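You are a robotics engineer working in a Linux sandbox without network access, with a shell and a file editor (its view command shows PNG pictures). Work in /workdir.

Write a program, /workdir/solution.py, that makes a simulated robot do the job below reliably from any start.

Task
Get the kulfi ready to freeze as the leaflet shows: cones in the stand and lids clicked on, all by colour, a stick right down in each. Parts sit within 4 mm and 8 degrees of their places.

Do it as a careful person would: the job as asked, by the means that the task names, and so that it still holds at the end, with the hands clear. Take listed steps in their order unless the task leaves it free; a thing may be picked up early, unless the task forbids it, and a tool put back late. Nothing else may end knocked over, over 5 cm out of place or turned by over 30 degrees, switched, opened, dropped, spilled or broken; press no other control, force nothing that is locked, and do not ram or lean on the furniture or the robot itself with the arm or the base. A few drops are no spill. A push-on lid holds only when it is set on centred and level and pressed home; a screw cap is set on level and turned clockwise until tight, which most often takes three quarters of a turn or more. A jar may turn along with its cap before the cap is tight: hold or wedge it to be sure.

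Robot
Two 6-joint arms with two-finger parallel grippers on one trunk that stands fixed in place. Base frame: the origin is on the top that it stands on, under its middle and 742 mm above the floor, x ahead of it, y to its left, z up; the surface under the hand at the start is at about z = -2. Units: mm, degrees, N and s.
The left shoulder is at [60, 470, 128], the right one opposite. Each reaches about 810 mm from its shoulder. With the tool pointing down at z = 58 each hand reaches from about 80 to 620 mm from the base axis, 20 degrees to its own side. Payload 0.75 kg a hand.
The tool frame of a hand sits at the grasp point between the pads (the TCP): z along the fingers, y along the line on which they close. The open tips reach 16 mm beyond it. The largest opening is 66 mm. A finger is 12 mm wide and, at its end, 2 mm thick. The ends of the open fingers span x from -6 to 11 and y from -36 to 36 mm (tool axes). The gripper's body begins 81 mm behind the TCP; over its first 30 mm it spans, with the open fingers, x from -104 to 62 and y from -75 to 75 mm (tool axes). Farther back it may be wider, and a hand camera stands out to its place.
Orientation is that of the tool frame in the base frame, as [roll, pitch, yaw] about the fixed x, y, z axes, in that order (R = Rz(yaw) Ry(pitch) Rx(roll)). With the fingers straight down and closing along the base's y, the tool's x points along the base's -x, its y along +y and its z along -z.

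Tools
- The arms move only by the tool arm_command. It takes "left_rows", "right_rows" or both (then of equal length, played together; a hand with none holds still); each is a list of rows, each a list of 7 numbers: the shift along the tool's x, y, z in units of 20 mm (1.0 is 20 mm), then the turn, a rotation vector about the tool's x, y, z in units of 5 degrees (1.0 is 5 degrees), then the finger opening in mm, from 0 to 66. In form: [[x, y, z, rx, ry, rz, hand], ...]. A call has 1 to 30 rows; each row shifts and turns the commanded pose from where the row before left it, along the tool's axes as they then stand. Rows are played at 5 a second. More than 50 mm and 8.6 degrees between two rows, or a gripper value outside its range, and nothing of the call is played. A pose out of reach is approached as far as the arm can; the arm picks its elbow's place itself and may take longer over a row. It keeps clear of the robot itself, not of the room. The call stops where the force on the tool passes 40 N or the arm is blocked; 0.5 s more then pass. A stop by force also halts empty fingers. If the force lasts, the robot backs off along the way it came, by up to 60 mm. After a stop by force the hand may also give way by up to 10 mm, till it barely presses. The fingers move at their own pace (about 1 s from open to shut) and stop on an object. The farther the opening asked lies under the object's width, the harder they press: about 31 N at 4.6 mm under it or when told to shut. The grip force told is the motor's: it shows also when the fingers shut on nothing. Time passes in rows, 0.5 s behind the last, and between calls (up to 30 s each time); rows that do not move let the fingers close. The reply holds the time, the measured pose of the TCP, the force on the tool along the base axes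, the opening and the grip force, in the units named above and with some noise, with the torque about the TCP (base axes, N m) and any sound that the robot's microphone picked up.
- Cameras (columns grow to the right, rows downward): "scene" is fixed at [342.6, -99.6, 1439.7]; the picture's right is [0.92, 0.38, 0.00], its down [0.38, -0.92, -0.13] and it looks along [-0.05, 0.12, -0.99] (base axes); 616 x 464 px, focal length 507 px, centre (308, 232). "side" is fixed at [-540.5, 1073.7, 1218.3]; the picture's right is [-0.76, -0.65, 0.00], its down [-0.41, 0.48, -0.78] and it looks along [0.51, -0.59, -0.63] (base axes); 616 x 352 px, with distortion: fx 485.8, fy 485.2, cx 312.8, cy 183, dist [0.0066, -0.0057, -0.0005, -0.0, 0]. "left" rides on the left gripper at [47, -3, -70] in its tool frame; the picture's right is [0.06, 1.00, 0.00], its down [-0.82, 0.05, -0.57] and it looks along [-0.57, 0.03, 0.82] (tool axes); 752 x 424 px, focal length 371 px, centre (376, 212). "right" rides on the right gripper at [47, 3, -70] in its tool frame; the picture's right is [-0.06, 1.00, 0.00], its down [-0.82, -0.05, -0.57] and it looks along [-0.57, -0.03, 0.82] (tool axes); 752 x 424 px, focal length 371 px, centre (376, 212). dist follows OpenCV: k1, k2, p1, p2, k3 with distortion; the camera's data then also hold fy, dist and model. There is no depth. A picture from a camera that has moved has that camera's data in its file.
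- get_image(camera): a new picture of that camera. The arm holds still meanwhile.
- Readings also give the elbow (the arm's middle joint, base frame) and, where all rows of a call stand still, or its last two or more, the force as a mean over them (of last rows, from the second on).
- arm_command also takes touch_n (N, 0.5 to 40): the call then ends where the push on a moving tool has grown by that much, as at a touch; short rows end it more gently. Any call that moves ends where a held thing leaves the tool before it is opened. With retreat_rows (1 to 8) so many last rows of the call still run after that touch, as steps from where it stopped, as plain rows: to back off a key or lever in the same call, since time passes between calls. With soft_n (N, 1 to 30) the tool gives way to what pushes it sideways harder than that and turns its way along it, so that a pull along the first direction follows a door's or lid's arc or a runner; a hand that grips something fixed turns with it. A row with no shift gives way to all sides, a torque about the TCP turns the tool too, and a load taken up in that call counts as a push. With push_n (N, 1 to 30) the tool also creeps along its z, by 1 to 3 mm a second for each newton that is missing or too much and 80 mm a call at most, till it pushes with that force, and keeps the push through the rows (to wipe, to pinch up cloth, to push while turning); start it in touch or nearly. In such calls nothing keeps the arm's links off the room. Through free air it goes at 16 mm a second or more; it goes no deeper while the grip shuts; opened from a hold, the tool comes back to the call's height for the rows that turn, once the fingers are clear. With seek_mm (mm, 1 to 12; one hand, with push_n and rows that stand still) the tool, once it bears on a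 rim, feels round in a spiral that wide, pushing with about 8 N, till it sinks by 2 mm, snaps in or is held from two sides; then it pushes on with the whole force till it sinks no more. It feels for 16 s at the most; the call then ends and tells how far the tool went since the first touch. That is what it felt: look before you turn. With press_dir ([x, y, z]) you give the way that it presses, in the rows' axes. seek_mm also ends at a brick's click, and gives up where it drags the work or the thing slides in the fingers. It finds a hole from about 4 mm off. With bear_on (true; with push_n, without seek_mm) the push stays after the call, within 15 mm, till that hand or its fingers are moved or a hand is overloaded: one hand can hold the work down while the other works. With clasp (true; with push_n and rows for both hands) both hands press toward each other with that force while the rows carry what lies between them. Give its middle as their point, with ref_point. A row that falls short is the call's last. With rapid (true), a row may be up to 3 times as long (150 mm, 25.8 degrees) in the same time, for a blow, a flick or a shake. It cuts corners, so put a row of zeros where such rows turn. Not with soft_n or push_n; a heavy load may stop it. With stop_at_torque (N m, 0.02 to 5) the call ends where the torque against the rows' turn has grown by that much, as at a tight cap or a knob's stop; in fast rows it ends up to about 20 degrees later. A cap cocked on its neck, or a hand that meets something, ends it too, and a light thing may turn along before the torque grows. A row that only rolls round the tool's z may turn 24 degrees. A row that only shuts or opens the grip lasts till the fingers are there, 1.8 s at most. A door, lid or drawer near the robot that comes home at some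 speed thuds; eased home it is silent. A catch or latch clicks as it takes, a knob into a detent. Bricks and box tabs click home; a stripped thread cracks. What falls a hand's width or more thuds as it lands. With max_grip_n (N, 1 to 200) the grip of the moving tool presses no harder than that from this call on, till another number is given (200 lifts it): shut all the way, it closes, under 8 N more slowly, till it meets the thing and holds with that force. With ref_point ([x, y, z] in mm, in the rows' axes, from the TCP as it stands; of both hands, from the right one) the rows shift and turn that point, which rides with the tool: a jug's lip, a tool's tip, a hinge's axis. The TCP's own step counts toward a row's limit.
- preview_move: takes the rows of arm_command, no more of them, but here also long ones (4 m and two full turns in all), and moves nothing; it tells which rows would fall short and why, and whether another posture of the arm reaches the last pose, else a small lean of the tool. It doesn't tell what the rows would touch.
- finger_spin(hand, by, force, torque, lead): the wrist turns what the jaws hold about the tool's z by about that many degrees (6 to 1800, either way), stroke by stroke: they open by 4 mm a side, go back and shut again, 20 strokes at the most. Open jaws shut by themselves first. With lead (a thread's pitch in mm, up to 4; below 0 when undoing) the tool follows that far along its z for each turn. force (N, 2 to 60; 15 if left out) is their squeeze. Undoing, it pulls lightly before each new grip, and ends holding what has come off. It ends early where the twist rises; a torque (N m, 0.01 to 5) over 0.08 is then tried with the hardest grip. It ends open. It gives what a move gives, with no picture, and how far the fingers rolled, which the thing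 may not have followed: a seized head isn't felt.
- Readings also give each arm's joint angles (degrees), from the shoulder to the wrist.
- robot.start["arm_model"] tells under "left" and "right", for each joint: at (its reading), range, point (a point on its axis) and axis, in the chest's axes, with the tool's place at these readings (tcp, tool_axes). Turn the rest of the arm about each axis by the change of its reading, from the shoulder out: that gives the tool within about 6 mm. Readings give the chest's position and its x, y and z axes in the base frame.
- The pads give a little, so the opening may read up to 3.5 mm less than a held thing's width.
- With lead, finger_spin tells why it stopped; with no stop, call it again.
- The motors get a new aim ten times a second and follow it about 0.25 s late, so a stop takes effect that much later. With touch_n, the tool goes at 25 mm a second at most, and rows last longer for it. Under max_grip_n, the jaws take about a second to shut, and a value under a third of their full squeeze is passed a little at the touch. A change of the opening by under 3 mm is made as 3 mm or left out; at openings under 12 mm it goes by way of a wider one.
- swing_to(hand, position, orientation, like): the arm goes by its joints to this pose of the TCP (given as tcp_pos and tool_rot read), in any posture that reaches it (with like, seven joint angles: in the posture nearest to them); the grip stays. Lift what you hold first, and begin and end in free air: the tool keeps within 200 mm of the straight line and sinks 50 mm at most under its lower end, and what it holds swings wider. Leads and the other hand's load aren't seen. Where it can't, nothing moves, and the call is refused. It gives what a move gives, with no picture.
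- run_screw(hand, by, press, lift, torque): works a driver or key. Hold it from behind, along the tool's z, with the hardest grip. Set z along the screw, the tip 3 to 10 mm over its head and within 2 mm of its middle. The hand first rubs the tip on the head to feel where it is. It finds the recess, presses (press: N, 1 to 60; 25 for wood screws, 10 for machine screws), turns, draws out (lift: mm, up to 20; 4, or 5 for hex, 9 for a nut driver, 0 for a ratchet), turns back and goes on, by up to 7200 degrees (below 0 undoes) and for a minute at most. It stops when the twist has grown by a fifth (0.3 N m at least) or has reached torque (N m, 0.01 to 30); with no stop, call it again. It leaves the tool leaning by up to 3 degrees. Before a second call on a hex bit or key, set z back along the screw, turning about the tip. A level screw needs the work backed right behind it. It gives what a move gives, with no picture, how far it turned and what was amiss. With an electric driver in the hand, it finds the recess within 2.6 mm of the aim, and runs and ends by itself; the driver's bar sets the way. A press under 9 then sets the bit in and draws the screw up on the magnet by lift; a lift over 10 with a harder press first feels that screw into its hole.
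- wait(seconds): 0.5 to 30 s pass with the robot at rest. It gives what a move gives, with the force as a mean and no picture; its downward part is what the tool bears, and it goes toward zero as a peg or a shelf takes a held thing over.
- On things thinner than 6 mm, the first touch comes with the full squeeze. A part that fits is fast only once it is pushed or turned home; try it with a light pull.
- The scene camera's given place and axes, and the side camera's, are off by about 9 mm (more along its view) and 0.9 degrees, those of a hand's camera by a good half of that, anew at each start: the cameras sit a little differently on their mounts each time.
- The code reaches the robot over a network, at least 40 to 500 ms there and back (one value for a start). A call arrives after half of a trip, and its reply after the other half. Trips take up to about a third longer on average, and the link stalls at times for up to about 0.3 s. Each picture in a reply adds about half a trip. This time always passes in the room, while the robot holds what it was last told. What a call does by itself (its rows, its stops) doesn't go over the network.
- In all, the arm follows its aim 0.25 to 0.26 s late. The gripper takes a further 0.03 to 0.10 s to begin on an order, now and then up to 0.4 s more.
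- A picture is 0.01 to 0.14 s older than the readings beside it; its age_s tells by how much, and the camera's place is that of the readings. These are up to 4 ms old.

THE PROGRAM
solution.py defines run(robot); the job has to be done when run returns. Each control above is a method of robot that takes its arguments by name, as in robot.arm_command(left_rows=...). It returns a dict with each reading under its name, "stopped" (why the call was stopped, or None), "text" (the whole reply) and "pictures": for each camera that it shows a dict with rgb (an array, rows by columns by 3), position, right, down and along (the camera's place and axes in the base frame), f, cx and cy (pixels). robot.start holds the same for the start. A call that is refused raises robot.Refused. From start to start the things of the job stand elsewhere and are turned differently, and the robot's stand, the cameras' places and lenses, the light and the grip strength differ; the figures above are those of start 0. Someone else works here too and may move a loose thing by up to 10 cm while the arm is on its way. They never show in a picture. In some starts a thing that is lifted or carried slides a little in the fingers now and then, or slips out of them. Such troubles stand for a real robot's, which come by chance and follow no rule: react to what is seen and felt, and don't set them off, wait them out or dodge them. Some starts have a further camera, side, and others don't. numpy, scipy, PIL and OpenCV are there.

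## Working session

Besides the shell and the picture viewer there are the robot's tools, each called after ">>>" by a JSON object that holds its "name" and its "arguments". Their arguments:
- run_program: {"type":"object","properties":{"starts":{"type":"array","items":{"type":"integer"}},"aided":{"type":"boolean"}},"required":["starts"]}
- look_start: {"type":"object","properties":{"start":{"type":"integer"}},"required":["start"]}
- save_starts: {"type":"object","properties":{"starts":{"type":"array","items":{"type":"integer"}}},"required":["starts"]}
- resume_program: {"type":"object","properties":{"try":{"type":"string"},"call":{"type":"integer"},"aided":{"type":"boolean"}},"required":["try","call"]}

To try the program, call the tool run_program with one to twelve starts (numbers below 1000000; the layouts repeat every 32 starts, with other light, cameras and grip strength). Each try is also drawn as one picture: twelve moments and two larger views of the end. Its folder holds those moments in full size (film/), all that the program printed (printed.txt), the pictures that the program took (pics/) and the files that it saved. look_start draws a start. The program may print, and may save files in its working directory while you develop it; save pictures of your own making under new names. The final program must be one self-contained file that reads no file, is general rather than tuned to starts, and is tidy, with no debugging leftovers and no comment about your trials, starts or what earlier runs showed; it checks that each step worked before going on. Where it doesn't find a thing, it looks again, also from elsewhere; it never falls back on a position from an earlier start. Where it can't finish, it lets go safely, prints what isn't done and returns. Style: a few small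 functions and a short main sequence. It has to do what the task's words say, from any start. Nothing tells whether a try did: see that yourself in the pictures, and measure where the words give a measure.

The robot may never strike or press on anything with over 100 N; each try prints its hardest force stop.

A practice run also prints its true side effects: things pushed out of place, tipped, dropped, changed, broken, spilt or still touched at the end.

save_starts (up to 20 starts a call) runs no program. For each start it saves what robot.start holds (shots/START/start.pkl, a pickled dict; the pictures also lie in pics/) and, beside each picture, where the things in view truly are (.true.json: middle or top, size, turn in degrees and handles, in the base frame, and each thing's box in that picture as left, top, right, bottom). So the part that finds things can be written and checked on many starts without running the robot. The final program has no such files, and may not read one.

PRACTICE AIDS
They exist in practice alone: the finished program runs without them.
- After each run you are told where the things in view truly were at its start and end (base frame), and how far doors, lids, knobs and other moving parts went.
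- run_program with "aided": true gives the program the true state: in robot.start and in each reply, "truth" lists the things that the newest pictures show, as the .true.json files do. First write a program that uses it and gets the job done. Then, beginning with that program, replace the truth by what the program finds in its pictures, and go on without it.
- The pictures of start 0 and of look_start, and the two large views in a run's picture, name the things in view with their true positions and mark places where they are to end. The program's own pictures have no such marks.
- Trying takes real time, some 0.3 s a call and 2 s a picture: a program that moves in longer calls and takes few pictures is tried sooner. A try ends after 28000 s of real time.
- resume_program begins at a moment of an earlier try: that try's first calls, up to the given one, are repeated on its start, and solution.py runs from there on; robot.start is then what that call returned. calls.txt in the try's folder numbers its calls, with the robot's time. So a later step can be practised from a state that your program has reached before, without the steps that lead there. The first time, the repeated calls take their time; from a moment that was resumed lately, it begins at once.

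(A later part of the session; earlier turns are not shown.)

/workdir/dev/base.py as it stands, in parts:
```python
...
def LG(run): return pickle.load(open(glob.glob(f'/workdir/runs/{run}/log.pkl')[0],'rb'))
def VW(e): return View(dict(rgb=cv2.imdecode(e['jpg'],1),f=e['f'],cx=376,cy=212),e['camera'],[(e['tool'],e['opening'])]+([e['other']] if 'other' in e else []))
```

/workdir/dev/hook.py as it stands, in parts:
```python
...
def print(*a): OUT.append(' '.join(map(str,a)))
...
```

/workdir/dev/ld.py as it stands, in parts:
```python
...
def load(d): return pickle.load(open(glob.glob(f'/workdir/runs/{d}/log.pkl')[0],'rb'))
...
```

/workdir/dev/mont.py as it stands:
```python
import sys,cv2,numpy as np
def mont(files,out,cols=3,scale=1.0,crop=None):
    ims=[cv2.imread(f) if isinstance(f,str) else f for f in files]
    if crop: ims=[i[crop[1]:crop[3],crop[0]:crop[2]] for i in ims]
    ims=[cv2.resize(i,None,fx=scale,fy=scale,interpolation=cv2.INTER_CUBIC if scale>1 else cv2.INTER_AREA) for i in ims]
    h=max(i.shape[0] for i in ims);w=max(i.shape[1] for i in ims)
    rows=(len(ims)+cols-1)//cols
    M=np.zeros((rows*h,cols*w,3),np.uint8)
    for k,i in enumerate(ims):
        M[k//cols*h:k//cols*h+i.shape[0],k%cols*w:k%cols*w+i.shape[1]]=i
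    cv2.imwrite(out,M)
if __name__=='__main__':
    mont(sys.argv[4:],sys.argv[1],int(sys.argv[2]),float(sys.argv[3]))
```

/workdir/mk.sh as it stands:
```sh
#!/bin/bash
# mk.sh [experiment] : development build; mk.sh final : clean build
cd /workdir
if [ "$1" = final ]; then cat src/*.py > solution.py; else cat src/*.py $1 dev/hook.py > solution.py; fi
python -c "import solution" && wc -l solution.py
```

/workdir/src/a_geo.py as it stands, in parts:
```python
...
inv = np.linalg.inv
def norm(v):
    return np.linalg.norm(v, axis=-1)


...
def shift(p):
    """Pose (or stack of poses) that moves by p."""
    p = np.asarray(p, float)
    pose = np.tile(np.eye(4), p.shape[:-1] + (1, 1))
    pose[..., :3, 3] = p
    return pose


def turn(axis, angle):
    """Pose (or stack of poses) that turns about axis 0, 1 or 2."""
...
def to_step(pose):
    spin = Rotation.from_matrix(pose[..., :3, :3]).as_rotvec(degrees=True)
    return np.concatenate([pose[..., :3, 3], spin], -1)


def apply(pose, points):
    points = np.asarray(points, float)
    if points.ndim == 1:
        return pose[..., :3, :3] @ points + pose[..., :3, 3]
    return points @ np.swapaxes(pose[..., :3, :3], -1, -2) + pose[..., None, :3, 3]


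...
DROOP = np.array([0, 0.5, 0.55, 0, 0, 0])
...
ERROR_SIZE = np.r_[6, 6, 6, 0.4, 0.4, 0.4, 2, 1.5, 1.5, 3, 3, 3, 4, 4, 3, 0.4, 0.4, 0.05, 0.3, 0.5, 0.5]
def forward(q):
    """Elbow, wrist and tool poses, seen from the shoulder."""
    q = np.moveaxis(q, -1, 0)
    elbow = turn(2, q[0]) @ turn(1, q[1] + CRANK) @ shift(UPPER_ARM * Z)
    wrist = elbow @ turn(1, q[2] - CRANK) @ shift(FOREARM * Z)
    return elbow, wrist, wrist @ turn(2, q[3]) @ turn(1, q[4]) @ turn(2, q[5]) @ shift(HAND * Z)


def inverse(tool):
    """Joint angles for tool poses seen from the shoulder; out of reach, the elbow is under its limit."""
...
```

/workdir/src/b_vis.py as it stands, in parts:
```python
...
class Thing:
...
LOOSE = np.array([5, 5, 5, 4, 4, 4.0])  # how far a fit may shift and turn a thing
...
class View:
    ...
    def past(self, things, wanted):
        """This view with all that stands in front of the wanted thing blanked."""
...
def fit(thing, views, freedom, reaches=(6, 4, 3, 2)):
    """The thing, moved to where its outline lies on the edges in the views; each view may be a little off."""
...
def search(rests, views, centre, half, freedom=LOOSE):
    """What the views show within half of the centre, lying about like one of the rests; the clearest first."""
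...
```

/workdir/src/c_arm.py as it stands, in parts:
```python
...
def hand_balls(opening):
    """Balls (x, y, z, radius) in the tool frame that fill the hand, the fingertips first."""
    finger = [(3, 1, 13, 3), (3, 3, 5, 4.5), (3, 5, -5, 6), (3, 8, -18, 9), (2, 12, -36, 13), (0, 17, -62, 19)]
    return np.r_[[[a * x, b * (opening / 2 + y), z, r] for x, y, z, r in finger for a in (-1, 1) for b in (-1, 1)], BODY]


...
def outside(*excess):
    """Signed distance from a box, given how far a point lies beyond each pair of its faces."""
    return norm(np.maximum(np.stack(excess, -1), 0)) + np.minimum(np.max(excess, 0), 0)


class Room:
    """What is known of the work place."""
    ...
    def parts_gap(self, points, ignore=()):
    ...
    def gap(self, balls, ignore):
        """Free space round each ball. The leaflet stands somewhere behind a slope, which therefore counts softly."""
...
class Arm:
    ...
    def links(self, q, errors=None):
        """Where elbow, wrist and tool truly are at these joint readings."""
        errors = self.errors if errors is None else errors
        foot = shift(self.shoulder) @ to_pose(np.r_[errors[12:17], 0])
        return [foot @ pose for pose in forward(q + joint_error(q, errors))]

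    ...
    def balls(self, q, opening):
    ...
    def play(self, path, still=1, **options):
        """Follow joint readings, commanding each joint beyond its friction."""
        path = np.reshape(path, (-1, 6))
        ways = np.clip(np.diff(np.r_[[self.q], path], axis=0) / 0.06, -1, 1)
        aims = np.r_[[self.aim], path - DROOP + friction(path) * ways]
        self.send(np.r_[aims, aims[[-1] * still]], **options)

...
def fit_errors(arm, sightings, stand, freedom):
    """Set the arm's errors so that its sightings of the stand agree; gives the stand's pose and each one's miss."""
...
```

View /tmp/m.png

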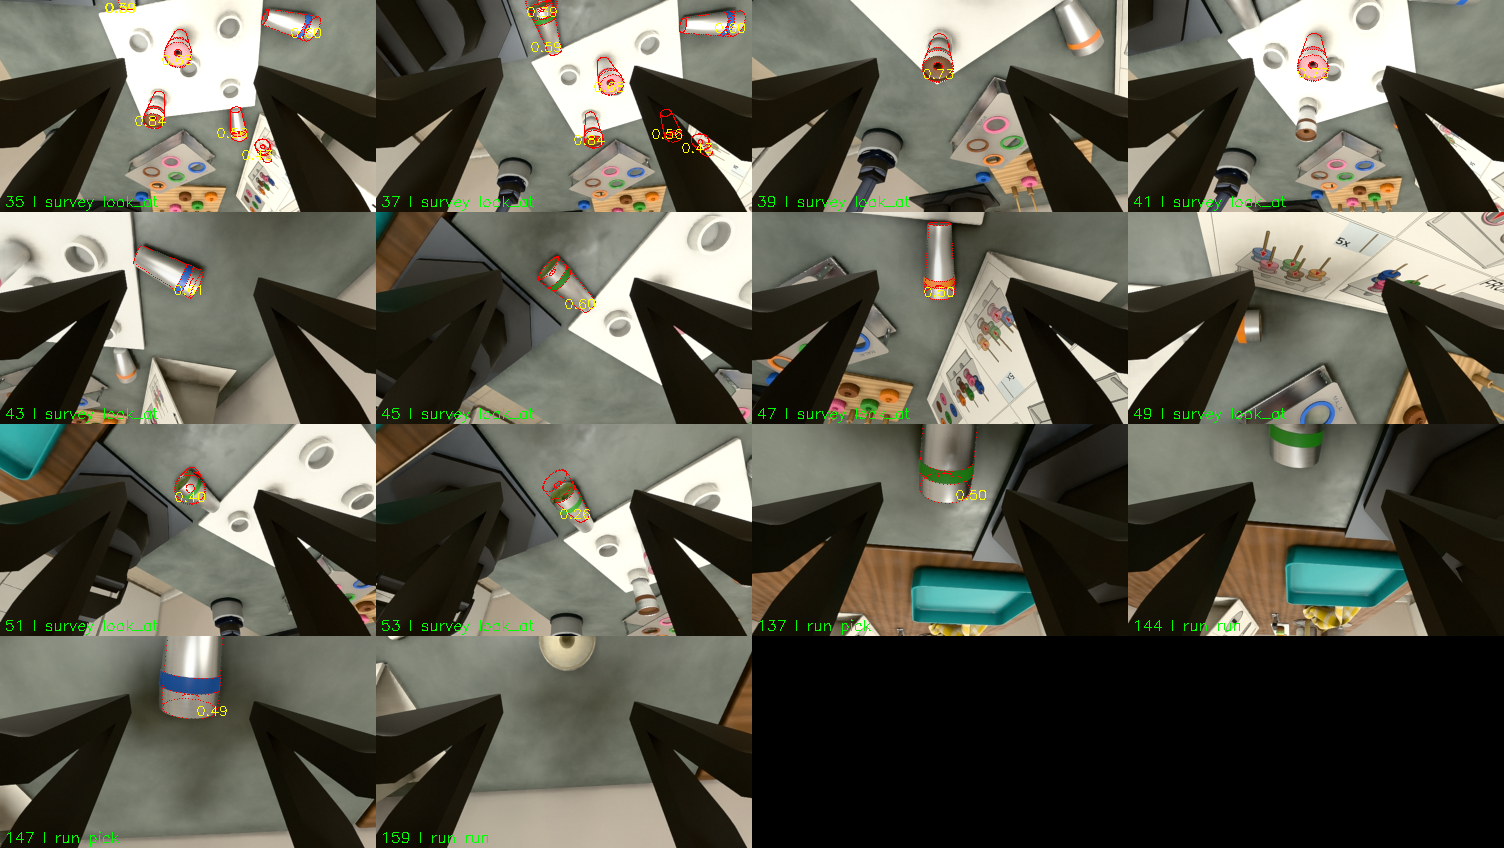

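```bash
cd /workdir && python - <<'E'
import sys;sys.path.insert(0,'dev')
from base import *
import json
L,F=LG('012_start7')
for e in L:
    if e['n'] in(138,139): print([l for l in e['r']['text'].split('\n') if not l.startswith(('right','chest'))],e['aims'][-1],forward(e['q'])[1][:3,3],forward(e['aims'][-1])[1][:3,3])
st=pickle.load(open('shots/7/start.pkl','rb'));m=st['arm_model']['left'];print([(j['at'],j['range']) for j in m['joints']] if 'joints' in m else m)
LAY=json.load(open('dev/layouts.json'))
R=[(round(np.hypot(t['centre'][0]-60,abs(t['centre'][1])-470)),n,t['name'].split()[-1],t['centre'],t['tilt']) for n,T in LAY.items() for t in T if t['name'].split()[-1] in('cone','lid','stick')]
print(*sorted(R)[:26],sep='\n')
E
```

```text
['clock: 270.0', 'left_tcp_pos: [222.9, 426.2, 46.3]', 'left_tool_rot: [178.5, 16.1, -83.8]', 'left_force: [0.2, -0.7, 5.0]', 'left_wrist_torque: [0.1, 0.2, 0.04]', 'left_grip_width: 61.6', 'left_grasp_force: 0.1', 'left_joint angles: [29.4, -16.5, 0.0, 146.9, -13.9, 61.1, 133.8]', 'left_elbow: [35.2, 484.1, 433.2]', "left joints allow a turn about the tool's z of: [310.0, -40.0]"] [ -29.62  -16.35  146.69   13.83   61.17 -134.22] [174.08 -98.29 110.15] [175.06 -99.53 110.43]
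['clock: 270.8', 'left_tcp_pos: [223.5, 426.9, 42.9]', 'left_tool_rot: [178.6, 16.1, -83.7]', 'left_force: [-0.1, -0.9, 4.8]', 'left_wrist_torque: [0.1, 0.21, 0.06]', 'left_grip_width: 61.6', 'left_grasp_force: 0.1', 'left_joint angles: [29.2, -16.1, 0.0, 147.3, -14.0, 60.1, 133.9]', 'left_elbow: [38.1, 482.9, 433.1]', "left hand out of reach, approached as far as the arm can: row 1 (row 1: the arm would meet the robot's body; short by 6.0 mm and 0.0 degrees)", "left joints allow a turn about the tool's z of: [210.0, -40.0]"] [ -28.25  -13.35  149.02   15.1    55.8  -134.85] [174.43 -97.61 106.76] [174.71 -93.88  91.05]
{'at': [62.99, 34.31, 0.0, 41.38, 0.03, 105.23, 62.91], 'range': [[-175.0, 175.0], [-104.0, 70.0], [0.0, 0.0], [2.0, 178.0], [-175.0, 175.0], [-105.0, 126.0], [-175.0, 175.0]], 'point': [[60.0, 470.0, -48.0], [60.0, 470.0, 0.0], [60.0, 470.0, 0.0], [159.1, 275.5, 214.3], [247.1, 102.9, 263.7], [291.1, 16.5, 288.4], [290.3, 18.0, 183.7]], 'axis': [[0.0, 0.0, -1.0], [0.8909, 0.4541, 0.0], [0.0, 0.0, 0.0], [0.8909, 0.4541, 0.0], [-0.44, 0.8633, -0.2471], [0.891, 0.454, -0.0005], [0.0077, -0.0141, 0.9999]], 'slides': [False, False, False, False, False, False, False], 'tcp': [289.7, 19.3, 88.7], 'tool_axes': [[-1.0, 0.0007, 0.0069], [0.0008, 0.9999, 0.0141], [-0.0069, 0.0141, -0.9999]]}
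(141, '28', 'cone', [173.0, 386.0, 46.0], 0)
(144, '8', 'cone', [193.0, 415.0, 8.0], 84)
(148, '23', 'stick', [207.0, -457.0, 68.0], 0)
(152, '4', 'cone', [192.0, 395.0, 38.0], 0)
(156, '1', 'cone', [144.0, 338.0, 37.0], 0)
(160, '3', 'cone', [192.0, 379.0, 43.0], 0)
(164, '24', 'stick', [220.0, -434.0, 69.0], 0)
(165, '13', 'cone', [159.0, 338.0, 37.0], 0)
(166, '12', 'cone', [206.0, 390.0, 47.0], 0)
(166, '13', 'stick', [220.0, -424.0, 72.0], 0)
(169, '9', 'cone', [207.0, 387.0, 50.0], 0)
(172, '30', 'stick', [228.0, -432.0, 68.0], 0)
(172, '38', 'stick', [228.0, -431.0, 72.0], 2)
(173, '19', 'stick', [229.0, -432.0, 72.0], 0)
(175, '7', 'cone', [224.0, 408.0, 7.0], 84)
(177, '16', 'cone', [169.0, 331.0, 47.0], 0)
(178, '38', 'lid', [152.0, -318.0, 6.0], 0)
(179, '2', 'cone', [232.0, 422.0, 35.0], 0)
(180, '2', 'stick', [204.0, -362.0, 70.0], 0)
(181, '23', 'lid', [172.0, -328.0, 11.0], 24)
(181, '29', 'cone', [165.0, 322.0, 33.0], 0)
(184, '20', 'stick', [244.0, -461.0, 75.0], 0)
(184, '21', 'stick', [237.0, -418.0, 68.0], 0)
(185, '16', 'stick', [223.0, -383.0, 72.0], 0)
(185, '5', 'lid', [169.0, -320.0, 10.0], 0)
(186, '25', 'cone', [214.0, 366.0, 45.0], 0)
```

```bash
cd /workdir && cat > dev/oor.py <<'E'
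from base import *
for f in sorted(glob.glob(f'/workdir/runs/{sys.argv[1]}_*/log.pkl')):
    L,F=pickle.load(open(f,'rb'))
    for e in L:
        for l in e['r']['text'].split('\n'):
            if 'aims' in e and ('reach' in l or not l.startswith(('left','right','chest','clock','stops so','hardest','heard: snap','stopped'))): print(f[14:-8],e['n'],e['q'].round(),e['where'][-3:-1],l[-110:],[k for k in e['r'] if 'reach' in k or 'heard' in k])
E
python dev/oor.py 012 | cut -c1-260
cat > dev/x4.py <<'E'
import re
def run(robot):
    room=Room();L,R=Arm(robot,'left',room),Arm(robot,'right',room);L.other,R.other=R,L;D=[]
    a=L
    for az in(-10,-55):
      for tilt in(-30,-10,10):
        for q6 in np.arange(-165,166,30)*(1 if tilt!=-10 else -1)*(1 if az==-10 else -1):
            P=lambda r,z: turn(2,az)@shift([r,0,z-128])@turn(1,180-tilt)@turn(2,q6)
            a.play(np.linspace(a.q,inverse(P(270,260)),14)[1:])
            for z in(15,80,130):
                T=np.array([forward(a.aim)[2]]+[P(r,z) for r in np.arange(260,119,-5)])
                rows=np.c_[to_step(inv(T[:-1])@T[1:])/[20,20,20,5,5,5],np.full(len(T)-1,66)]
                r=robot.preview_move(left_rows=rows.round(5).tolist());D.append((az,tilt,q6,z,r['text']))
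    pickle.dump(D,open('prev.pkl','wb'))
E
./mk.sh dev/x4.py
```

```text
012_start0 50 [ 26. -31. 113.  -8.  74. -66.] ['go_best', 'travel'] the right upper arm leant on something, up to 35 N []
012_start1 227 [ 24. -36. 122.  -0.  83. -43.] ['pick', 'travel'] the right upper arm leant on something, up to 44 N []
012_start1 228 [ 24. -36. 122.  -0.  83. -43.] ['run', 'grip'] the right upper arm leant on something, up to 8 N []
012_start1 346 [ 24. -35. 117.  -8.  99.  55.] ['pick', 'travel'] the right upper arm leant on something, up to 18 N []
012_start7 139 [ -29.  -16.  147.   14.   60. -134.] ['pick', 'slide'] hed as far as the arm can: row 1 (row 1: the arm would meet the robot's body; short by 6.0 mm and 0.0 degrees) ['left hand out of reach, approached as far as the arm can']
012_start7 140 [ -29.  -16.  147.   14.   60. -134.] ['pick', 'slide'] hed as far as the arm can: row 1 (row 1: the arm would meet the robot's body; short by 9.0 mm and 0.0 degrees) ['left hand out of reach, approached as far as the arm can']
830 solution.py
```

>>> {"name": "run_program", "arguments": {"starts": [3], "aided": true}}

```text
start 3: the program ran to its end; ended at 0 s after 1 calls; force stops 0; side effects: none; picture: runs/013_start3/film.png
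truly, at the start (base frame, mm): kulfi stand middle [345.0, -22.0, 17.0], turned -107.0 degrees; blue kulfi cone middle [485.0, 367.0, 7.0], turned -52.0 degrees; kulfi stick middle [270.0, -412.0, 68.0], turned -84.0 degrees; green kulfi cone middle [192.0, 379.0, 43.0], turned -110.0 degrees; kulfi stick middle [320.0, -407.0, 68.0], turned -84.0 degrees; orange kulfi cone middle [398.0, 162.0, 43.0], turned -107.0 degrees; kulfi stick middle [369.0, -402.0, 68.0], turned -84.0 degrees; pink kulfi cone middle [311.0, 275.0, 43.0], turned -84.0 degrees; kulfi stick middle [419.0, -397.0, 68.0], turned -84.0 degrees; brown kulfi cone middle [250.0, 168.0, 43.0], turned -46.0 degrees; kulfi stick middle [469.0, -392.0, 68.0], turned -84.0 degrees; blue kulfi lid middle [244.0, -256.0, 11.0], turned -25.0 degrees; green kulfi lid middle [407.0, -323.0, 11.0], turned -84.0 degrees; orange kulfi lid middle [460.0, -220.0, 11.0], turned -115.0 degrees; pink kulfi lid middle [317.0, -332.0, 11.0], turned -84.0 degrees; brown kulfi lid middle [354.0, -223.0, 11.0], turned 129.0 degrees
truly, at the end (base frame, mm): kulfi stand middle [345.0, -22.0, 17.0], turned -107.0 degrees; blue kulfi cone middle [485.0, 367.0, 7.0], turned -52.0 degrees; kulfi stick middle [270.0, -412.0, 68.0], turned -84.0 degrees; green kulfi cone middle [192.0, 379.0, 43.0], turned -110.0 degrees; kulfi stick middle [320.0, -407.0, 68.0], turned -84.0 degrees; orange kulfi cone middle [398.0, 162.0, 43.0], turned -107.0 degrees; kulfi stick middle [369.0, -402.0, 68.0], turned -84.0 degrees; pink kulfi cone middle [311.0, 275.0, 43.0], turned -84.0 degrees; kulfi stick middle [419.0, -397.0, 68.0], turned -84.0 degrees; brown kulfi cone middle [250.0, 168.0, 43.0], turned -46.0 degrees; kulfi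 stick middle [469.0, -392.0, 68.0], turned -84.0 degrees; blue kulfi lid middle [244.0, -256.0, 11.0], turned -25.0 degrees; green kulfi lid middle [407.0, -323.0, 11.0], turned -84.0 degrees; orange kulfi lid middle [460.0, -220.0, 11.0], turned -115.0 degrees; pink kulfi lid middle [317.0, -332.0, 11.0], turned -84.0 degrees; brown kulfi lid middle [354.0, -223.0, 11.0], turned 129.0 degrees
Refused: row 1 steps farther than a row can; nothing moved

[0 0s] cpu 0 real 0
```

```bash
cd /workdir && sed -i 's/a.play(np.linspace(a.q,inverse(P(270,260)),14)\[1:\])/g=inverse(P(270,260));a.play(np.linspace(a.q,g,int(np.abs(g-a.q).sum()\/3)+2)[1:])/' dev/x4.py && ./mk.sh dev/x4.py
```

```text
830 solution.py
```

>>> {"name": "run_program", "arguments": {"starts": [3], "aided": true}}

```text
start 3: the program ran to its end; ended at 285 s after 291 calls; force stops 0; side effects: none; picture: runs/014_start3/film.png
truly, at the start (base frame, mm): kulfi stand middle [345.0, -22.0, 17.0], turned -107.0 degrees; blue kulfi cone middle [485.0, 367.0, 7.0], turned -52.0 degrees; kulfi stick middle [270.0, -412.0, 68.0], turned -84.0 degrees; green kulfi cone middle [192.0, 379.0, 43.0], turned -110.0 degrees; kulfi stick middle [320.0, -407.0, 68.0], turned -84.0 degrees; orange kulfi cone middle [398.0, 162.0, 43.0], turned -107.0 degrees; kulfi stick middle [369.0, -402.0, 68.0], turned -84.0 degrees; pink kulfi cone middle [311.0, 275.0, 43.0], turned -84.0 degrees; kulfi stick middle [419.0, -397.0, 68.0], turned -84.0 degrees; brown kulfi cone middle [250.0, 168.0, 43.0], turned -46.0 degrees; kulfi stick middle [469.0, -392.0, 68.0], turned -84.0 degrees; blue kulfi lid middle [244.0, -256.0, 11.0], turned -25.0 degrees; green kulfi lid middle [407.0, -323.0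, 11.0], turned -84.0 degrees; orange kulfi lid middle [460.0, -220.0, 11.0], turned -115.0 degrees; pink kulfi lid middle [317.0, -332.0, 11.0], turned -84.0 degrees; brown kulfi lid middle [354.0, -223.0, 11.0], turned 129.0 degrees
truly, at the end (base frame, mm): kulfi stand middle [345.0, -22.0, 17.0], turned -107.0 degrees; blue kulfi cone middle [485.0, 367.0, 7.0], turned -52.0 degrees; kulfi stick middle [270.0, -412.0, 68.0], turned -84.0 degrees; green kulfi cone middle [192.0, 379.0, 43.0], turned -110.0 degrees; kulfi stick middle [320.0, -407.0, 68.0], turned -84.0 degrees; orange kulfi cone middle [398.0, 162.0, 43.0], turned -107.0 degrees; kulfi stick middle [369.0, -402.0, 68.0], turned -84.0 degrees; pink kulfi cone middle [311.0, 275.0, 43.0], turned -84.0 degrees; kulfi stick middle [419.0, -397.0, 68.0], turned -84.0 degrees; brown kulfi cone middle [250.0, 168.0, 43.0], turned -46.0 degrees; kulfi stick middle [469.0, -392.0, 68.0], turned -84.0 degrees; blue kulfi lid middle [244.0, -256.0, 11.0], turned -25.0 degrees; green kulfi lid middle [407.0, -323.0, 11.0], turned -84.0 degrees; orange kulfi lid middle [460.0, -220.0, 11.0], turned -115.0 degrees; pink kulfi lid middle [317.0, -332.0, 11.0], turned -84.0 degrees; brown kulfi lid middle [354.0, -223.0, 11.0], turned 129.0 degrees
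[291 284s] cpu 1 real 234
```

```bash
cd /workdir && cat > dev/b2.py <<'E'
from base import *
import re
D=pickle.load(open('/workdir/runs/014_start3/prev.pkl','rb'));print(D[3][4][:500]);R={}
for az,tilt,q6,z,t in D:
    m=re.search(r'rows? (\d+)',t) if 'short' in t or 'reach' in t and 'all' not in t[:20] else None
    R.setdefault((az,tilt,z),{})[q6]=265-5*int(m[1]) if m else 0
for k,v in R.items(): print(k,[v[q] for q in sorted(v)])
pickle.dump(R,open('/workdir/dev/prevR.pkl','wb'))
E
python dev/b2.py
```

```text
left hand would fall short: row 24, 25, 26, 27, 28, 29 (row 24: the arm would meet the robot's body; short by 3.0 mm and 0.0 degrees; no clear posture reaches the last pose from here)
(-10, -30, 15) [125, 145, 145, 145, 140, 120, 125, 145, 145, 145, 135, 0]
(-10, -30, 80) [130, 145, 150, 145, 140, 130, 135, 145, 145, 140, 135, 120]
(-10, -30, 130) [0, 0, 0, 0, 0, 0, 0, 0, 0, 0, 0, 0]
(-10, -10, 15) [140, 165, 165, 165, 155, 135, 140, 165, 160, 165, 155, 135]
(-10, -10, 80) [130, 145, 150, 150, 140, 130, 135, 150, 150, 150, 140, 125]
(-10, -10, 130) [0, 0, 0, 0, 0, 0, 0, 0, 0, 0, 0, 0]
(-10, 10, 15) [190, 185, 200, 195, 180, 180, 180, 185, 200, 200, 180, 190]
(-10, 10, 80) [145, 155, 160, 160, 150, 130, 135, 155, 160, 160, 145, 145]
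(-10, 10, 130) [0, 0, 0, 0, 0, 0, 0, 0, 0, 0, 0, 0]
(-55, -30, 15) [0, 130, 145, 145, 145, 125, 0, 130, 145, 145, 140, 120]
(-55, -30, 80) [0, 135, 145, 145, 145, 130, 0, 135, 145, 145, 140, 125]
(-55, -30, 130) [0, 0, 0, 0, 0, 0, 0, 0, 0, 0, 0, 0]
(-55, -10, 15) [125, 155, 165, 165, 165, 140, 125, 150, 165, 160, 160, 135]
(-55, -10, 80) [0, 135, 150, 155, 150, 130, 0, 140, 150, 150, 145, 125]
(-55, -10, 130) [0, 0, 0, 0, 0, 0, 0, 0, 0, 0, 0, 0]
(-55, 10, 15) [190, 170, 200, 200, 185, 180, 185, 175, 200, 200, 185, 200]
(-55, 10, 80) [140, 140, 160, 160, 155, 135, 120, 145, 165, 160, 155, 145]
(-55, 10, 130) [0, 0, 0, 0, 0, 0, 0, 0, 0, 0, 0, 0]
```

```bash
cd /workdir && cat > dev/b3.py <<'E'
from base import *
R=pickle.load(open('/workdir/dev/prevR.pkl','rb'));rs=np.arange(260,99,-2.5);B=[];Yv=[]
hb=hand_balls(66)
for (az,tilt,z),v in R.items():
    for q6 in sorted(v):
        T=turn(2,az)@shift(np.c_[rs,0*rs,0*rs+z])@turn(1,180-tilt)@turn(2,q6);B.append(apply(T,hb[:,:3]));Yv.append(v[q6])
B=np.array(B);Yv=np.array(Yv);rad=norm(B[...,:2]);z=B[...,2]
def lim(p):
    g=np.minimum(outside(rad-p[0],z-p[1]),outside(rad-p[2],z-p[3]))-hb[:,3];bad=g.min(-1)<0
    return np.where(bad.any(1),rs[bad.argmax(1)],100)
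def loss(p):
    d=np.maximum(lim(p),117)-np.maximum(Yv+2,117);return np.mean(np.where(d<0,-8*d,d))
rng=np.random.default_rng(0);p=np.array([75,150,100,70.]);b=loss(p);print(b,loss([75,150,0,0]))
for i in range(500):
    n=p+rng.normal(0,6,4)*(rng.random(4)<.5);l=loss(n)
    if l<=b: p,b=n,l
print(p,b);print((np.maximum(lim(p),117)-np.maximum(Yv+2,117)).reshape(-1,12).astype(int))
E
OMP_NUM_THREADS=1 timeout 400 python dev/b3.py
```

```text
83.16666666666667 115.16666666666667
[ 38.53 145.69 119.78  97.86] 8.159722222222221
[[ 8  0 10 10  5 13  8  0 10 10 10 18]
 [ 3  0  5 10  5  3 -2  0 10 15 10 13]
 [ 0  0  0  0  0  0  0  0  0  0  0  0]
 [-2 -9  5  5  0 30 25 -9 10  5  0  3]
 [ 0  3  8  8  8  0 -4 -2  8  8  8  5]
 [ 0  0  0  0  0  0  0  0  0  0  0  0]
 [48 25  3  8  3 13 13 -2  3  3 30 48]
 [ 0  3 13 13  8  5  0  3 13 13 13  0]
 [ 0  0  0  0  0  0  0  0  0  0  0  0]
 [18 15 10 10  0  8 18 15 10 10  5 13]
 [18 10 10 10  0  3 18 10 10 10  5  8]
 [ 0  0  0  0  0  0  0  0  0  0  0  0]
 [13  0  5  5 -9 25 40  5  5 10 -4  3]
 [15 13  8  3 -2  0 15  8  8  8  3  5]
 [ 0  0  0  0  0  0  0  0  0  0  0  0]
 [48 40  3  3 -2 13  8  8  3  3 25 38]
 [ 5 18 13 13  3  0 15 13  8 13  3  0]
 [ 0  0  0  0  0  0  0  0  0  0  0  0]]
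```

```bash
cd /workdir && cat > dev/c2.py <<'E'
from base import *
for run in sys.argv[1:]:
    L,F=LG(run);S=[e for e in L if 'jpg' in e][-1]['stand'];out=[]
    for e in L:
        if 'jpg' in e and ('watch' in e['where'] or 'calibrate' in e['where']):
            v=VW(e);T=[Thing(k,c,p,sunk=46 if k=='cone' and p[2,3]<S[2,3]-30 else 0) for k,c,p in e['things']]
            s=Thing('stand',None,S);v=v.past(T,Thing('stand',None,shift(-1000*Z)))
            if 'calibrate' in e['where']: f=max([Thing(k,c,p,su) for ns,k,c,p,su,_ in F if e['n'] in ns and k=='stand'],key=lambda t:t.support,default=s)
            else: f=fit(s,[v],2*LOOSE,(7,6,5,4,3,2))
            out.append((e['n'],e['h'],'calibrate' in e['where'],e['q'],inv(e['camera'])@f.pose,f.support))
            if 'watch' in e['where'] and e['n']<330: print(run,e['n'],e['h'][0],e['q'].round().astype(int),round(f.support,2),to_step(inv(S)@f.pose).round(1))
    pickle.dump((S,out),open(f'/workdir/dev/sight_{run}.pkl','wb'))
E
OMP_NUM_THREADS=1 python dev/c2.py 012_start3 012_start1; OMP_NUM_THREADS=1 python dev/c2.py 012_start12 >/dev/null
```

```text
012_start3 115 r [ 21  32  79  45  96 -45] 0.9 [ 0.3  0.4  0.4 -0.3 -0.2  0.1]
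012_start3 118 r [ 89  17 121 -76  76   8] 0.95 [ 1.7  2.4  0.7  0.2  0.1 -0.1]
012_start3 140 r [ 60   2 117 -20  26  72] 0.9 [-0.4  1.3 -0.4 -0.2  0.1  0.1]
012_start3 142 r [ 30  44  53  39  98 -64] 0.81 [-1.  -0.2 -0.  -0.4 -0.2 -0. ]
012_start3 164 r [ 25  17 111  67  74 -20] 0.79 [ 0.1  0.   0.6 -0.3  0.   0.1]
012_start3 167 r [ 95  17 122 -86  68 -94] 0.84 [ 1.6  2.2  0.7  0.4  0.1 -0.2]
012_start3 194 r [ 72  26  82 -39  59  37] 0.83 [-0.2  0.7 -1.  -0.2  0.   0.1]
012_start3 197 r [ 32  30  89  74  56 151] 0.83 [-0.8  0.   0.7 -0.4 -0.3  0.3]
012_start3 220 r [ 38  41  58  40  92 -59] 0.76 [-0.1 -0.  -0.2 -0.3 -0.5  0. ]
012_start3 223 r [  83   15  126 -115   48  -87] 0.82 [ 0.4  1.6  0.3  0.2  0.1 -0.3]
012_start3 247 l [-27  34  61 -37  95  61] 0.86 [-0.9  0.5 -0.   0.4 -0.1  0.3]
012_start3 249 l [-75   4 108  51  50 -80] 0.78 [-0.5  0.2 -0.5  0.5  0.1  0.3]
012_start3 274 l [-77  -8 122  47  37 -65] 0.88 [-0.5 -0.1 -0.2  0.3 -0.1  0.1]
012_start3 276 l [-35  30  64 -33  91  99] 0.79 [-0.1  0.3 -0.5 -0.  -0.3  0.1]
012_start3 303 l [-28  33  92 -80  79 -31] 0.71 [-0.3  0.4  0.4 -0.1  0.1  0.2]
012_start3 306 l [-83  26  78  46  70 -84] 0.68 [ 0.7 -0.7  0.   0.1  0.5  0.7]
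012_start3 329 l [-84   4 109  48  43 -70] 0.85 [ 0.3 -0.7 -0.4  0.2 -0.1  0. ]
012_start1 116 r [ 40 -12 138  71  35 -22] 0.87 [-0.3  0.2 -0.9 -0.1  0.  -0. ]
012_start1 118 r [ 34  42  56  36 104 -78] 0.84 [ 0.2 -0.  -0.3 -0.2  0.1 -0.2]
012_start1 138 r [ 33   8 124  74  64 -22] 0.9 [-0.2 -0.4 -0.6 -0.1  0.1 -0. ]
012_start1 140 r [ 39  53  47  58 106 147] 0.86 [ 0.6 -0.5 -0.7 -0.2  0.2  0.2]
012_start1 160 r [ 56  -1 119  32  26  -1] 0.84 [-0.5  0.1 -0.8 -0.1 -0.  -0.1]
012_start1 163 r [  38   42   55   42   88 -137] 0.83 [ 0.1 -0.3 -0.3 -0.3  0.3 -0. ]
012_start1 184 r [ 76  11 108 -40  26  60] 0.83 [ 0.1  0.5 -0.7  0.2 -0.4 -0. ]
012_start1 187 r [ 36  44  70  76  75 122] 0.85 [ 0.3  0.1 -0.7 -0.2  0.1  0. ]
012_start1 210 r [ 84   6 110 -38  39  27] 0.88 [-0.7 -0.3 -0.5  0.5 -0.1 -0. ]
012_start1 213 r [40 44 67 69 90 93] 0.78 [ 0.2 -0.  -0.7 -0.1  0.1 -0. ]
012_start1 241 l [-22  27 103 -74  96 -46] 0.77 [ 0.3 -1.4 -0.6 -0.  -0.1  0. ]
012_start1 243 l [-91 -18 131  44  45 -77] 0.8 [-0.3  0.5 -0.6  0.3 -0.1 -0.1]
012_start1 271 l [-34  -4 128 -77  47  39] 0.69 [ 0.8 -0.  -0.7  0.  -0.1 -0. ]
012_start1 274 l [-35  33  60 -42  92 140] 0.8 [ 0.2 -0.2  0.2  0.1  0.1  0. ]
012_start1 299 l [-31  23 110 -86  81 -47] 0.8 [ 0.3 -0.8 -0.3  0.3  0.1  0.1]
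012_start1 301 l [ -93   -4  120   52   42 -121] 0.71 [-0.3 -0.1 -0.7 -0.1  0.5 -0.1]
012_start1 327 l [-82   5 106  42  41 -68] 0.31 [ 1.1  0.6 -0.4 -0.1  0.6  0.3]
```

```bash
cd /workdir && cat > dev/c3.py <<'E'
from base import *
class RB: pass
for run in sys.argv[1:]:
    S,out=pickle.load(open(f'/workdir/dev/sight_{run}.pkl','rb'));L,F=LG(run)
    for h in('left','right'):
        rb=RB();rb.start=pickle.load(open(f'/workdir/shots/{run.split("start")[1]}/start.pkl','rb'));a=Arm(rb,h,Room())
        for name,sel in(('cal',[o for o in out if o[1]==h and o[2] and o[5]>.75]),('all',[o for o in out if o[1]==h and o[5]>.75])):
            s,m=fit_errors(a,[(o[3],o[4]) for o in sel],S,[40,40,20,8] if h=='left' else [0]*4)
            print(run,h[0],name,len(sel),'rms',np.sqrt((m**2).mean(0)),'max',norm(m[:,:3]).max().round(1))
            if name=='all': print('     ',(a.errors/ERROR_SIZE).round(1))
E
OMP_NUM_THREADS=1 python dev/c3.py 012_start3 012_start1 012_start12
```

```text
012_start3 l cal 12 rms [0.18 0.18 0.29 0.19 0.08 0.05] max 0.8
012_start3 l all 27 rms [0.47 0.35 0.47 0.3  0.22 0.15] max 1.8
      [-0.3 -0.2  1.9  0.2  0.2  0.   0.   0.1  0.4 -0.9 -0.4 -0.7  0.   0.   0.  -0.5 -1.1  0.  -0.2 -0.3 -0.1]
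012_start3 r cal 11 rms [0.33 0.28 0.5  0.34 0.24 0.09] max 1.5
012_start3 r all 21 rms [0.39 0.32 0.42 0.25 0.22 0.09] max 1.2
      [-0.5  0.2 -1.8  2.  -0.2 -0.2 -0.   0.2 -0.4 -0.4 -0.6 -0.3 -3.9 -0.5  0.4 -0.5 -0.2  0.3 -0.1 -0.3 -0.2]
012_start1 l cal 12 rms [0.18 0.24 0.26 0.1  0.23 0.07] max 0.9
012_start1 l all 18 rms [0.16 0.3  0.28 0.13 0.2  0.06] max 0.8
      [-0.3 -0.5  0.6 -0.3 -0.4 -0.4 -0.  -0.2  0.2  0.8  0.4 -0.4 -0.  -0.   0.   0.5  0.1 -0.1  0.1 -0.   0. ]
012_start1 r cal 12 rms [0.14 0.14 0.26 0.24 0.14 0.05] max 0.5
012_start1 r all 22 rms [0.22 0.2  0.32 0.22 0.12 0.06] max 0.8
      [ 0.5  0.   0.9  0.1  0.2  0.1  0.5  0.2 -0.  -0.6  0.4 -0.1  1.2  1.3 -0.1 -0.6 -0.7  0.   0.3 -0.1 -0.4]
012_start12 l cal 12 rms [0.13 0.18 0.19 0.18 0.13 0.07] max 0.6
012_start12 l all 12 rms [0.13 0.18 0.19 0.18 0.13 0.07] max 0.6
      [-0.8  0.7  0.3  1.4 -0.9 -0.5 -0.   0.4 -0.3  0.8 -0.2  0.3 -0.  -0.  -0.   0.3 -1.   0.1  0.1 -0.   0.1]
012_start12 r cal 12 rms [0.16 0.13 0.23 0.22 0.16 0.06] max 0.6
012_start12 r all 20 rms [0.3  0.25 0.36 0.2  0.12 0.06] max 1.3
      [ 0.4  0.   0.5 -1.1  0.2 -0.1  0.2  0.  -0.   0.2  0.2 -1.1  4.1  0.4  0.3 -0.2 -0.2 -0.   0.2 -0.1 -0.3]
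```

```bash
cd /workdir && cat > dev/moves.py <<'E'
"""things that moved while no hand was near"""
from base import *
for f in sorted(glob.glob(f'/workdir/runs/{sys.argv[1]}*/log.pkl')):
    L,F=pickle.load(open(f,'rb'));last={};tcp={};near={}
    for e in L:
        for h in('left','right'):
            if h+'_tcp_pos' in e['r']: tcp[h]=np.array(e['r'][h+'_tcp_pos'])
        for k,(c,n,y) in last.items():
            if k!='kulfi stand' and min([norm(c-p) for p in tcp.values()],default=999)<45: near[k]=True
        for t in e['r'].get('truth') or []:
            k=t['name'];c=np.array(t['centre'])
            if k=='kulfi stick': continue
            if k in last and norm(c-last[k][0])>1.5 and not near.get(k): print(f[14:-8],k,last[k][1],'->',e['n'],last[k][0],c,last[k][2],t['yaw'],e.get('where',[])[-3:])
            if k not in last or norm(c-last[k][0])>1.5 or k!='kulfi stand': last[k]=c,e['n'],t['yaw']
            near[k]=k!='kulfi stand' and min([norm(c-p) for p in tcp.values()],default=999)<45
E
python dev/moves.py 012 | cut -c1-170; awk '/\] lid/{exit} 1' runs/012_start12/out.txt | tr -s ' ' | cut -c1-200 | tail -10
```

```text
012_start1 brown kulfi cone 312 -> 313 [239. -15.  44.] [239. -12.  44.] -9.0 -9.0 ['put', 'grip', 'play']
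012_start1 green kulfi lid 338 -> 339 [304.  22.  88.] [306.  22.  86.] -70.0 -71.0 ['run', 'put', 'play']
012_start1 orange kulfi cone 339 -> 340 [303. -57.  44.] [300. -57.  44.] 56.0 56.0 ['put', 'grip', 'play']
012_start1 orange kulfi cone 340 -> 341 [300. -57.  44.] [303. -57.  44.] 56.0 54.0 ['put', 'slide', 'play']
012_start1 brown kulfi lid 412 -> 413 [240.  -7.  89.] [239. -11.  86.] -49.0 -50.0 ['put', 'slide', 'play']
012_start1 brown kulfi lid 414 -> 415 [238. -11.  87.] [240.  -9.  87.] -52.0 -53.0 ['put', 'slide', 'play']
012_start12 kulfi stand 1 -> 225 [317.  13.  22.] [314.   4.  22.] -92.0 -95.0 []
012_start12 blue kulfi cone 224 -> 225 [350.  88.  45.] [351.  77.  44.] -165.0 -167.0 []
012_start12 green kulfi cone 224 -> 225 [348.  10.  44.] [345.   0.  44.] -165.0 -168.0 []
012_start12 orange kulfi cone 224 -> 225 [345. -67.  44.] [339. -77.  46.] 10.0 7.0 []
012_start12 brown kulfi cone 224 -> 225 [280. -25.  46.] [274. -33.  46.] 26.0 22.0 []
012_start12 blue kulfi cone 263 -> 264 [350.  77.  45.] [351.  79.  46.] -167.0 -166.0 ['run', 'put', 'press']
012_start12 blue kulfi cone 264 -> 265 [351.  79.  46.] [350.  81.  44.] -166.0 -167.0 ['put', 'grip', 'play']
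012_start12 green kulfi cone 318 -> 319 [345.   0.  44.] [346.   3.  44.] -168.0 -168.0 ['run', 'put', 'play']
012_start12 pink kulfi cone 430 -> 431 [283.  44.  44.] [284.  45.  45.] -59.0 -59.0 ['put', 'slide', 'play']
012_start12 pink kulfi lid 431 -> 432 [286.  46.  89.] [286.  46.  87.] 13.0 10.0 ['put', 'slide', 'play']
012_start12 green kulfi cone 467 -> 468 [346.   3.  45.] [345.   2.  44.] -167.0 -167.0 ['put', 'grip', 'play']
012_start12 brown kulfi cone 493 -> 494 [275. -31.  46.] [277. -31.  45.] 22.0 22.0 ['put', 'slide', 'play']
012_start12 brown kulfi lid 493 -> 494 [280. -33.  87.] [278. -32.  87.] 64.0 64.0 ['put', 'slide', 'play']
012_start12 orange kulfi lid 529 -> 530 [358. -45.  71.] [421. -34.  19.] 109.0 137.0 ['put', 'grip', 'play']
012_start12 orange kulfi lid 530 -> 531 [421. -34.  19.] [401. -44.   6.] 137.0 151.0 ['put', 'slide', 'play']
012_start3 pink kulfi lid 423 -> 424 [326.  26.  85.] [324.  24.  82.] -19.0 -17.0 ['put', 'slide', 'play']
012_start3 pink kulfi lid 424 -> 425 [324.  24.  82.] [326.  27.  82.] -17.0 -17.0 ['put', 'slide', 'play']
012_start3 pink kulfi cone 430 -> 431 [325.  25.  40.] [323.  24.  40.] -110.0 -109.0 ['put', 'grip', 'play']
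012_start3 pink kulfi lid 430 -> 431 [326.  25.  82.] [323.  24.  82.] -16.0 -16.0 ['put', 'grip', 'play']
012_start3 green kulfi lid 454 -> 455 [375. -36.  81.] [376. -38.  81.] -23.0 -23.0 ['put', 'slide', 'play']
012_start3 green kulfi cone 456 -> 457 [374. -29.  41.] [375. -31.  41.] 30.0 29.0 ['put', 'slide', 'play']
012_start3 green kulfi lid 456 -> 457 [377. -37.  81.] [376. -34.  81.] -23.0 -25.0 ['put', 'slide', 'play']
012_start3 green kulfi cone 460 -> 461 [375. -32.  40.] [375. -30.  40.] 36.0 36.0 ['put', 'grip', 'play']
012_start3 green kulfi lid 460 -> 461 [375. -34.  81.] [375. -30.  80.] -17.0 -17.0 ['put', 'grip', 'play']
012_start3 brown kulfi lid 482 -> 483 [301. -43.  86.] [302. -42.  85.] 142.0 142.0 ['put', 'slide', 'play']
012_start3 brown kulfi lid 484 -> 485 [302. -41.  85.] [301. -43.  85.] 142.0 145.0 ['put', 'slide', 'play']
012_start3 orange kulfi cone 514 -> 515 [ 352. -107.   41.] [ 351. -104.   40.] -137.0 -137.0 ['put', 'slide', 'play']
012_start3 brown kulfi lid 515 -> 516 [300. -47.  85.] [301. -50.  82.] 145.0 144.0 ['put', 'slide', 'play']
012_start7 blue kulfi cone 157 -> 158 [507. 350.  34.] [506. 357.  33.] -100.0 -100.0 ['run', 'slide', 'play']
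[214 441s] cone pink 2
 measure cone [216] 0.75 [-0.9 -2.8 -3.7] foot [ 0.1 -4. -3.7] z -42.8 d[-4.1 -0.7 -1.7] tilt 0/1 rel[-193.4 5.3 -44.5]
 picked 40.1 d[-4.3 -1.2 -0.9] tilt 0/1 rel[-194.4 3.2 4.5]
 measure cone [224, 227] 0.61 [-2.4 2.2 -2.6] foot [-1.9 1.2 -2.6] z 17.9 d[-0.9 -2.9 1.6] tilt 1/1 rel[ 1. -3.9 19.5]
 measure ring [224, 227] 0.66 [-0.4 -7.2 0. ] foot [-0.4 -7.2 0. ] z 0.0 no truth
 lined [-61. 27. 69. -3. 86. 53.] [0.5 0. 2.6] 0.1 [6.7, -11.8, 0.0] 40.1 d[-0.8 -2.7 1.9] tilt 1/0 rel[ 9.9 -0.6 4.5] []
 -15 [ -1.1 0.4 -17.6] 0.3 [0.0, -3.0, 2.7] 40.1 d[-1.4 -3.1 2.1] tilt 1/0 rel[ 10. -2.6 -15.5] []
 -46.5 [ -1.1 1. -48.7] 0.5 [-1.3, 1.2, 6.3] 40.1 d[-0.5 -2.4 2.2] tilt 2/0 rel[ 8.9 -1.7 -46.5] []
 measure cone [237, 238] 0.71 [-0.9 0.1 -0.6] foot [-0.2 2.3 -0.6] z -47.0 d[-1.8 -1.7 -0.4] tilt 0/2 rel[ 8. -2.7 -47.5]
[238 484s] done
```

```bash
cd /workdir && cat > dev/path.py <<'E'
from base import *
class RB: pass
run,n=sys.argv[1],int(sys.argv[2]);L,F=LG(run);rb=RB();rb.start=pickle.load(open('/workdir/shots/3/start.pkl','rb'))
p=[e for e in L if 'jpg' in e and e['n']<n][-1];e=[e for e in L if 'aims' in e and e['n']>=n][0]
room=Room();room.surveyed=True;room.stand=Thing('stand',None,p['stand']);room.things=[Thing(*t) for t in p['things']]
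a=Arm(rb,e['h'],room)
for q in e['aims'][::2]+DROOP:
    b=a.balls(q,66);g=room.parts_gap(b[:,:3])-b[:,3];print(q.round(),g.min().round(),g.argmin(),b[g.argmin()].round(),room.gap(b,[]).min().round())
print(e['tool'][:3,3],a.links(e['q'])[2][:3,3],[(x['n'],x['r'].get('clock'),x['r'].get(e['h']+'_joint angles')) for x in L if n-2<=x['n']<=n+1])
E
python dev/path.py 012_start12 225
```

```text
[ 40.  36.  72.  48.  82. -64.] 12.0 10 [383. -37.  91.   6.] 12.0
[ 39.  32.  75.  44.  85. -66.] 7.0 2 [358. -52.  98.   3.] 7.0
[ 39.  25.  80.  36.  92. -69.] 33.0 0 [336. -93. 120.   3.] 33.0
[ 39.  19.  84.  28.  98. -72.] 81.0 0 [ 315. -141.  138.    3.] 81.0
[ 39.  12.  89.  21. 104. -75.] 127.0 2 [ 297. -195.  154.    3.] 116.0
[ 38.   6.  93.  14. 110. -78.] 116.0 3 [ 228. -274.  208.    3.] 97.0
[ 38.  -0.  98.   7. 116. -81.] 89.0 2 [ 258. -293.  192.    3.] 77.0
[ 42.   0. 101.  -1. 113. -86.] 74.0 2 [ 262. -302.  174.    3.] 74.0
[ 47.   0. 104.  -9. 108. -90.] 63.0 3 [ 230. -339.  197.    3.] 63.0
[ 51.   0. 106. -17. 103. -94.] 51.0 3 [ 246. -340.  186.    3.] 51.0
[ 55.   0. 108. -24.  99. -98.] 48.0 1 [ 257. -335.  178.    3.] 48.0
[  59.    0.  110.  -31.   95. -102.] 51.0 3 [ 279. -328.  177.    3.] 51.0
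[  63.    0.  112.  -37.   91. -106.] 57.0 1 [ 289. -315.  175.    3.] 57.0
[  67.    1.  114.  -44.   87. -110.] 72.0 1 [ 302. -298.  177.    3.] 72.0
[  70.    1.  116.  -50.   83. -113.] 94.0 1 [ 311. -276.  180.    3.] 94.0
[  74.    1.  118.  -56.   79. -116.] 112.0 0 [ 303. -201.  139.    3.] 101.0
[  77.    1.  119.  -62.   76. -120.] 112.0 0 [ 296. -179.  140.    3.] 102.0
[  81.    1.  121.  -68.   72. -123.] 104.0 2 [ 287. -152.  144.    3.] 99.0
[  84.    2.  122.  -73.   68. -126.] 90.0 0 [ 271. -129.  136.    3.] 89.0
[  86.    4.  121.  -78.   60. -129.] 64.0 2 [253. -81. 129.   3.] 64.0
[  87.    7.  120.  -83.   52. -131.] 56.0 0 [229. -51. 113.   3.] 56.0
[  89.    9.  119.  -87.   45. -133.] 65.0 0 [200. -21.  98.   3.] 53.0
[  91.   11.  119.  -91.   39. -135.] 73.0 1 [209.   8. 140.   3.] 36.0
[  91.   12.  119.  -92.   38. -136.] 76.0 1 [202.  13. 137.   3.] 32.0
[189.39   4.88 117.88] [175.    3.6 117.4] [(223, 459.9, [39.7, 36.4, 0.0, 71.8, 47.9, 81.7, -64.2]), (224, None, None), (225, 467.0, [73.9, 0.9, 0.0, 116.7, -54.9, 79.6, -115.7]), (226, 470.9, [90.8, 11.7, 0.0, 118.1, -90.5, 37.5, -135.7])]
```

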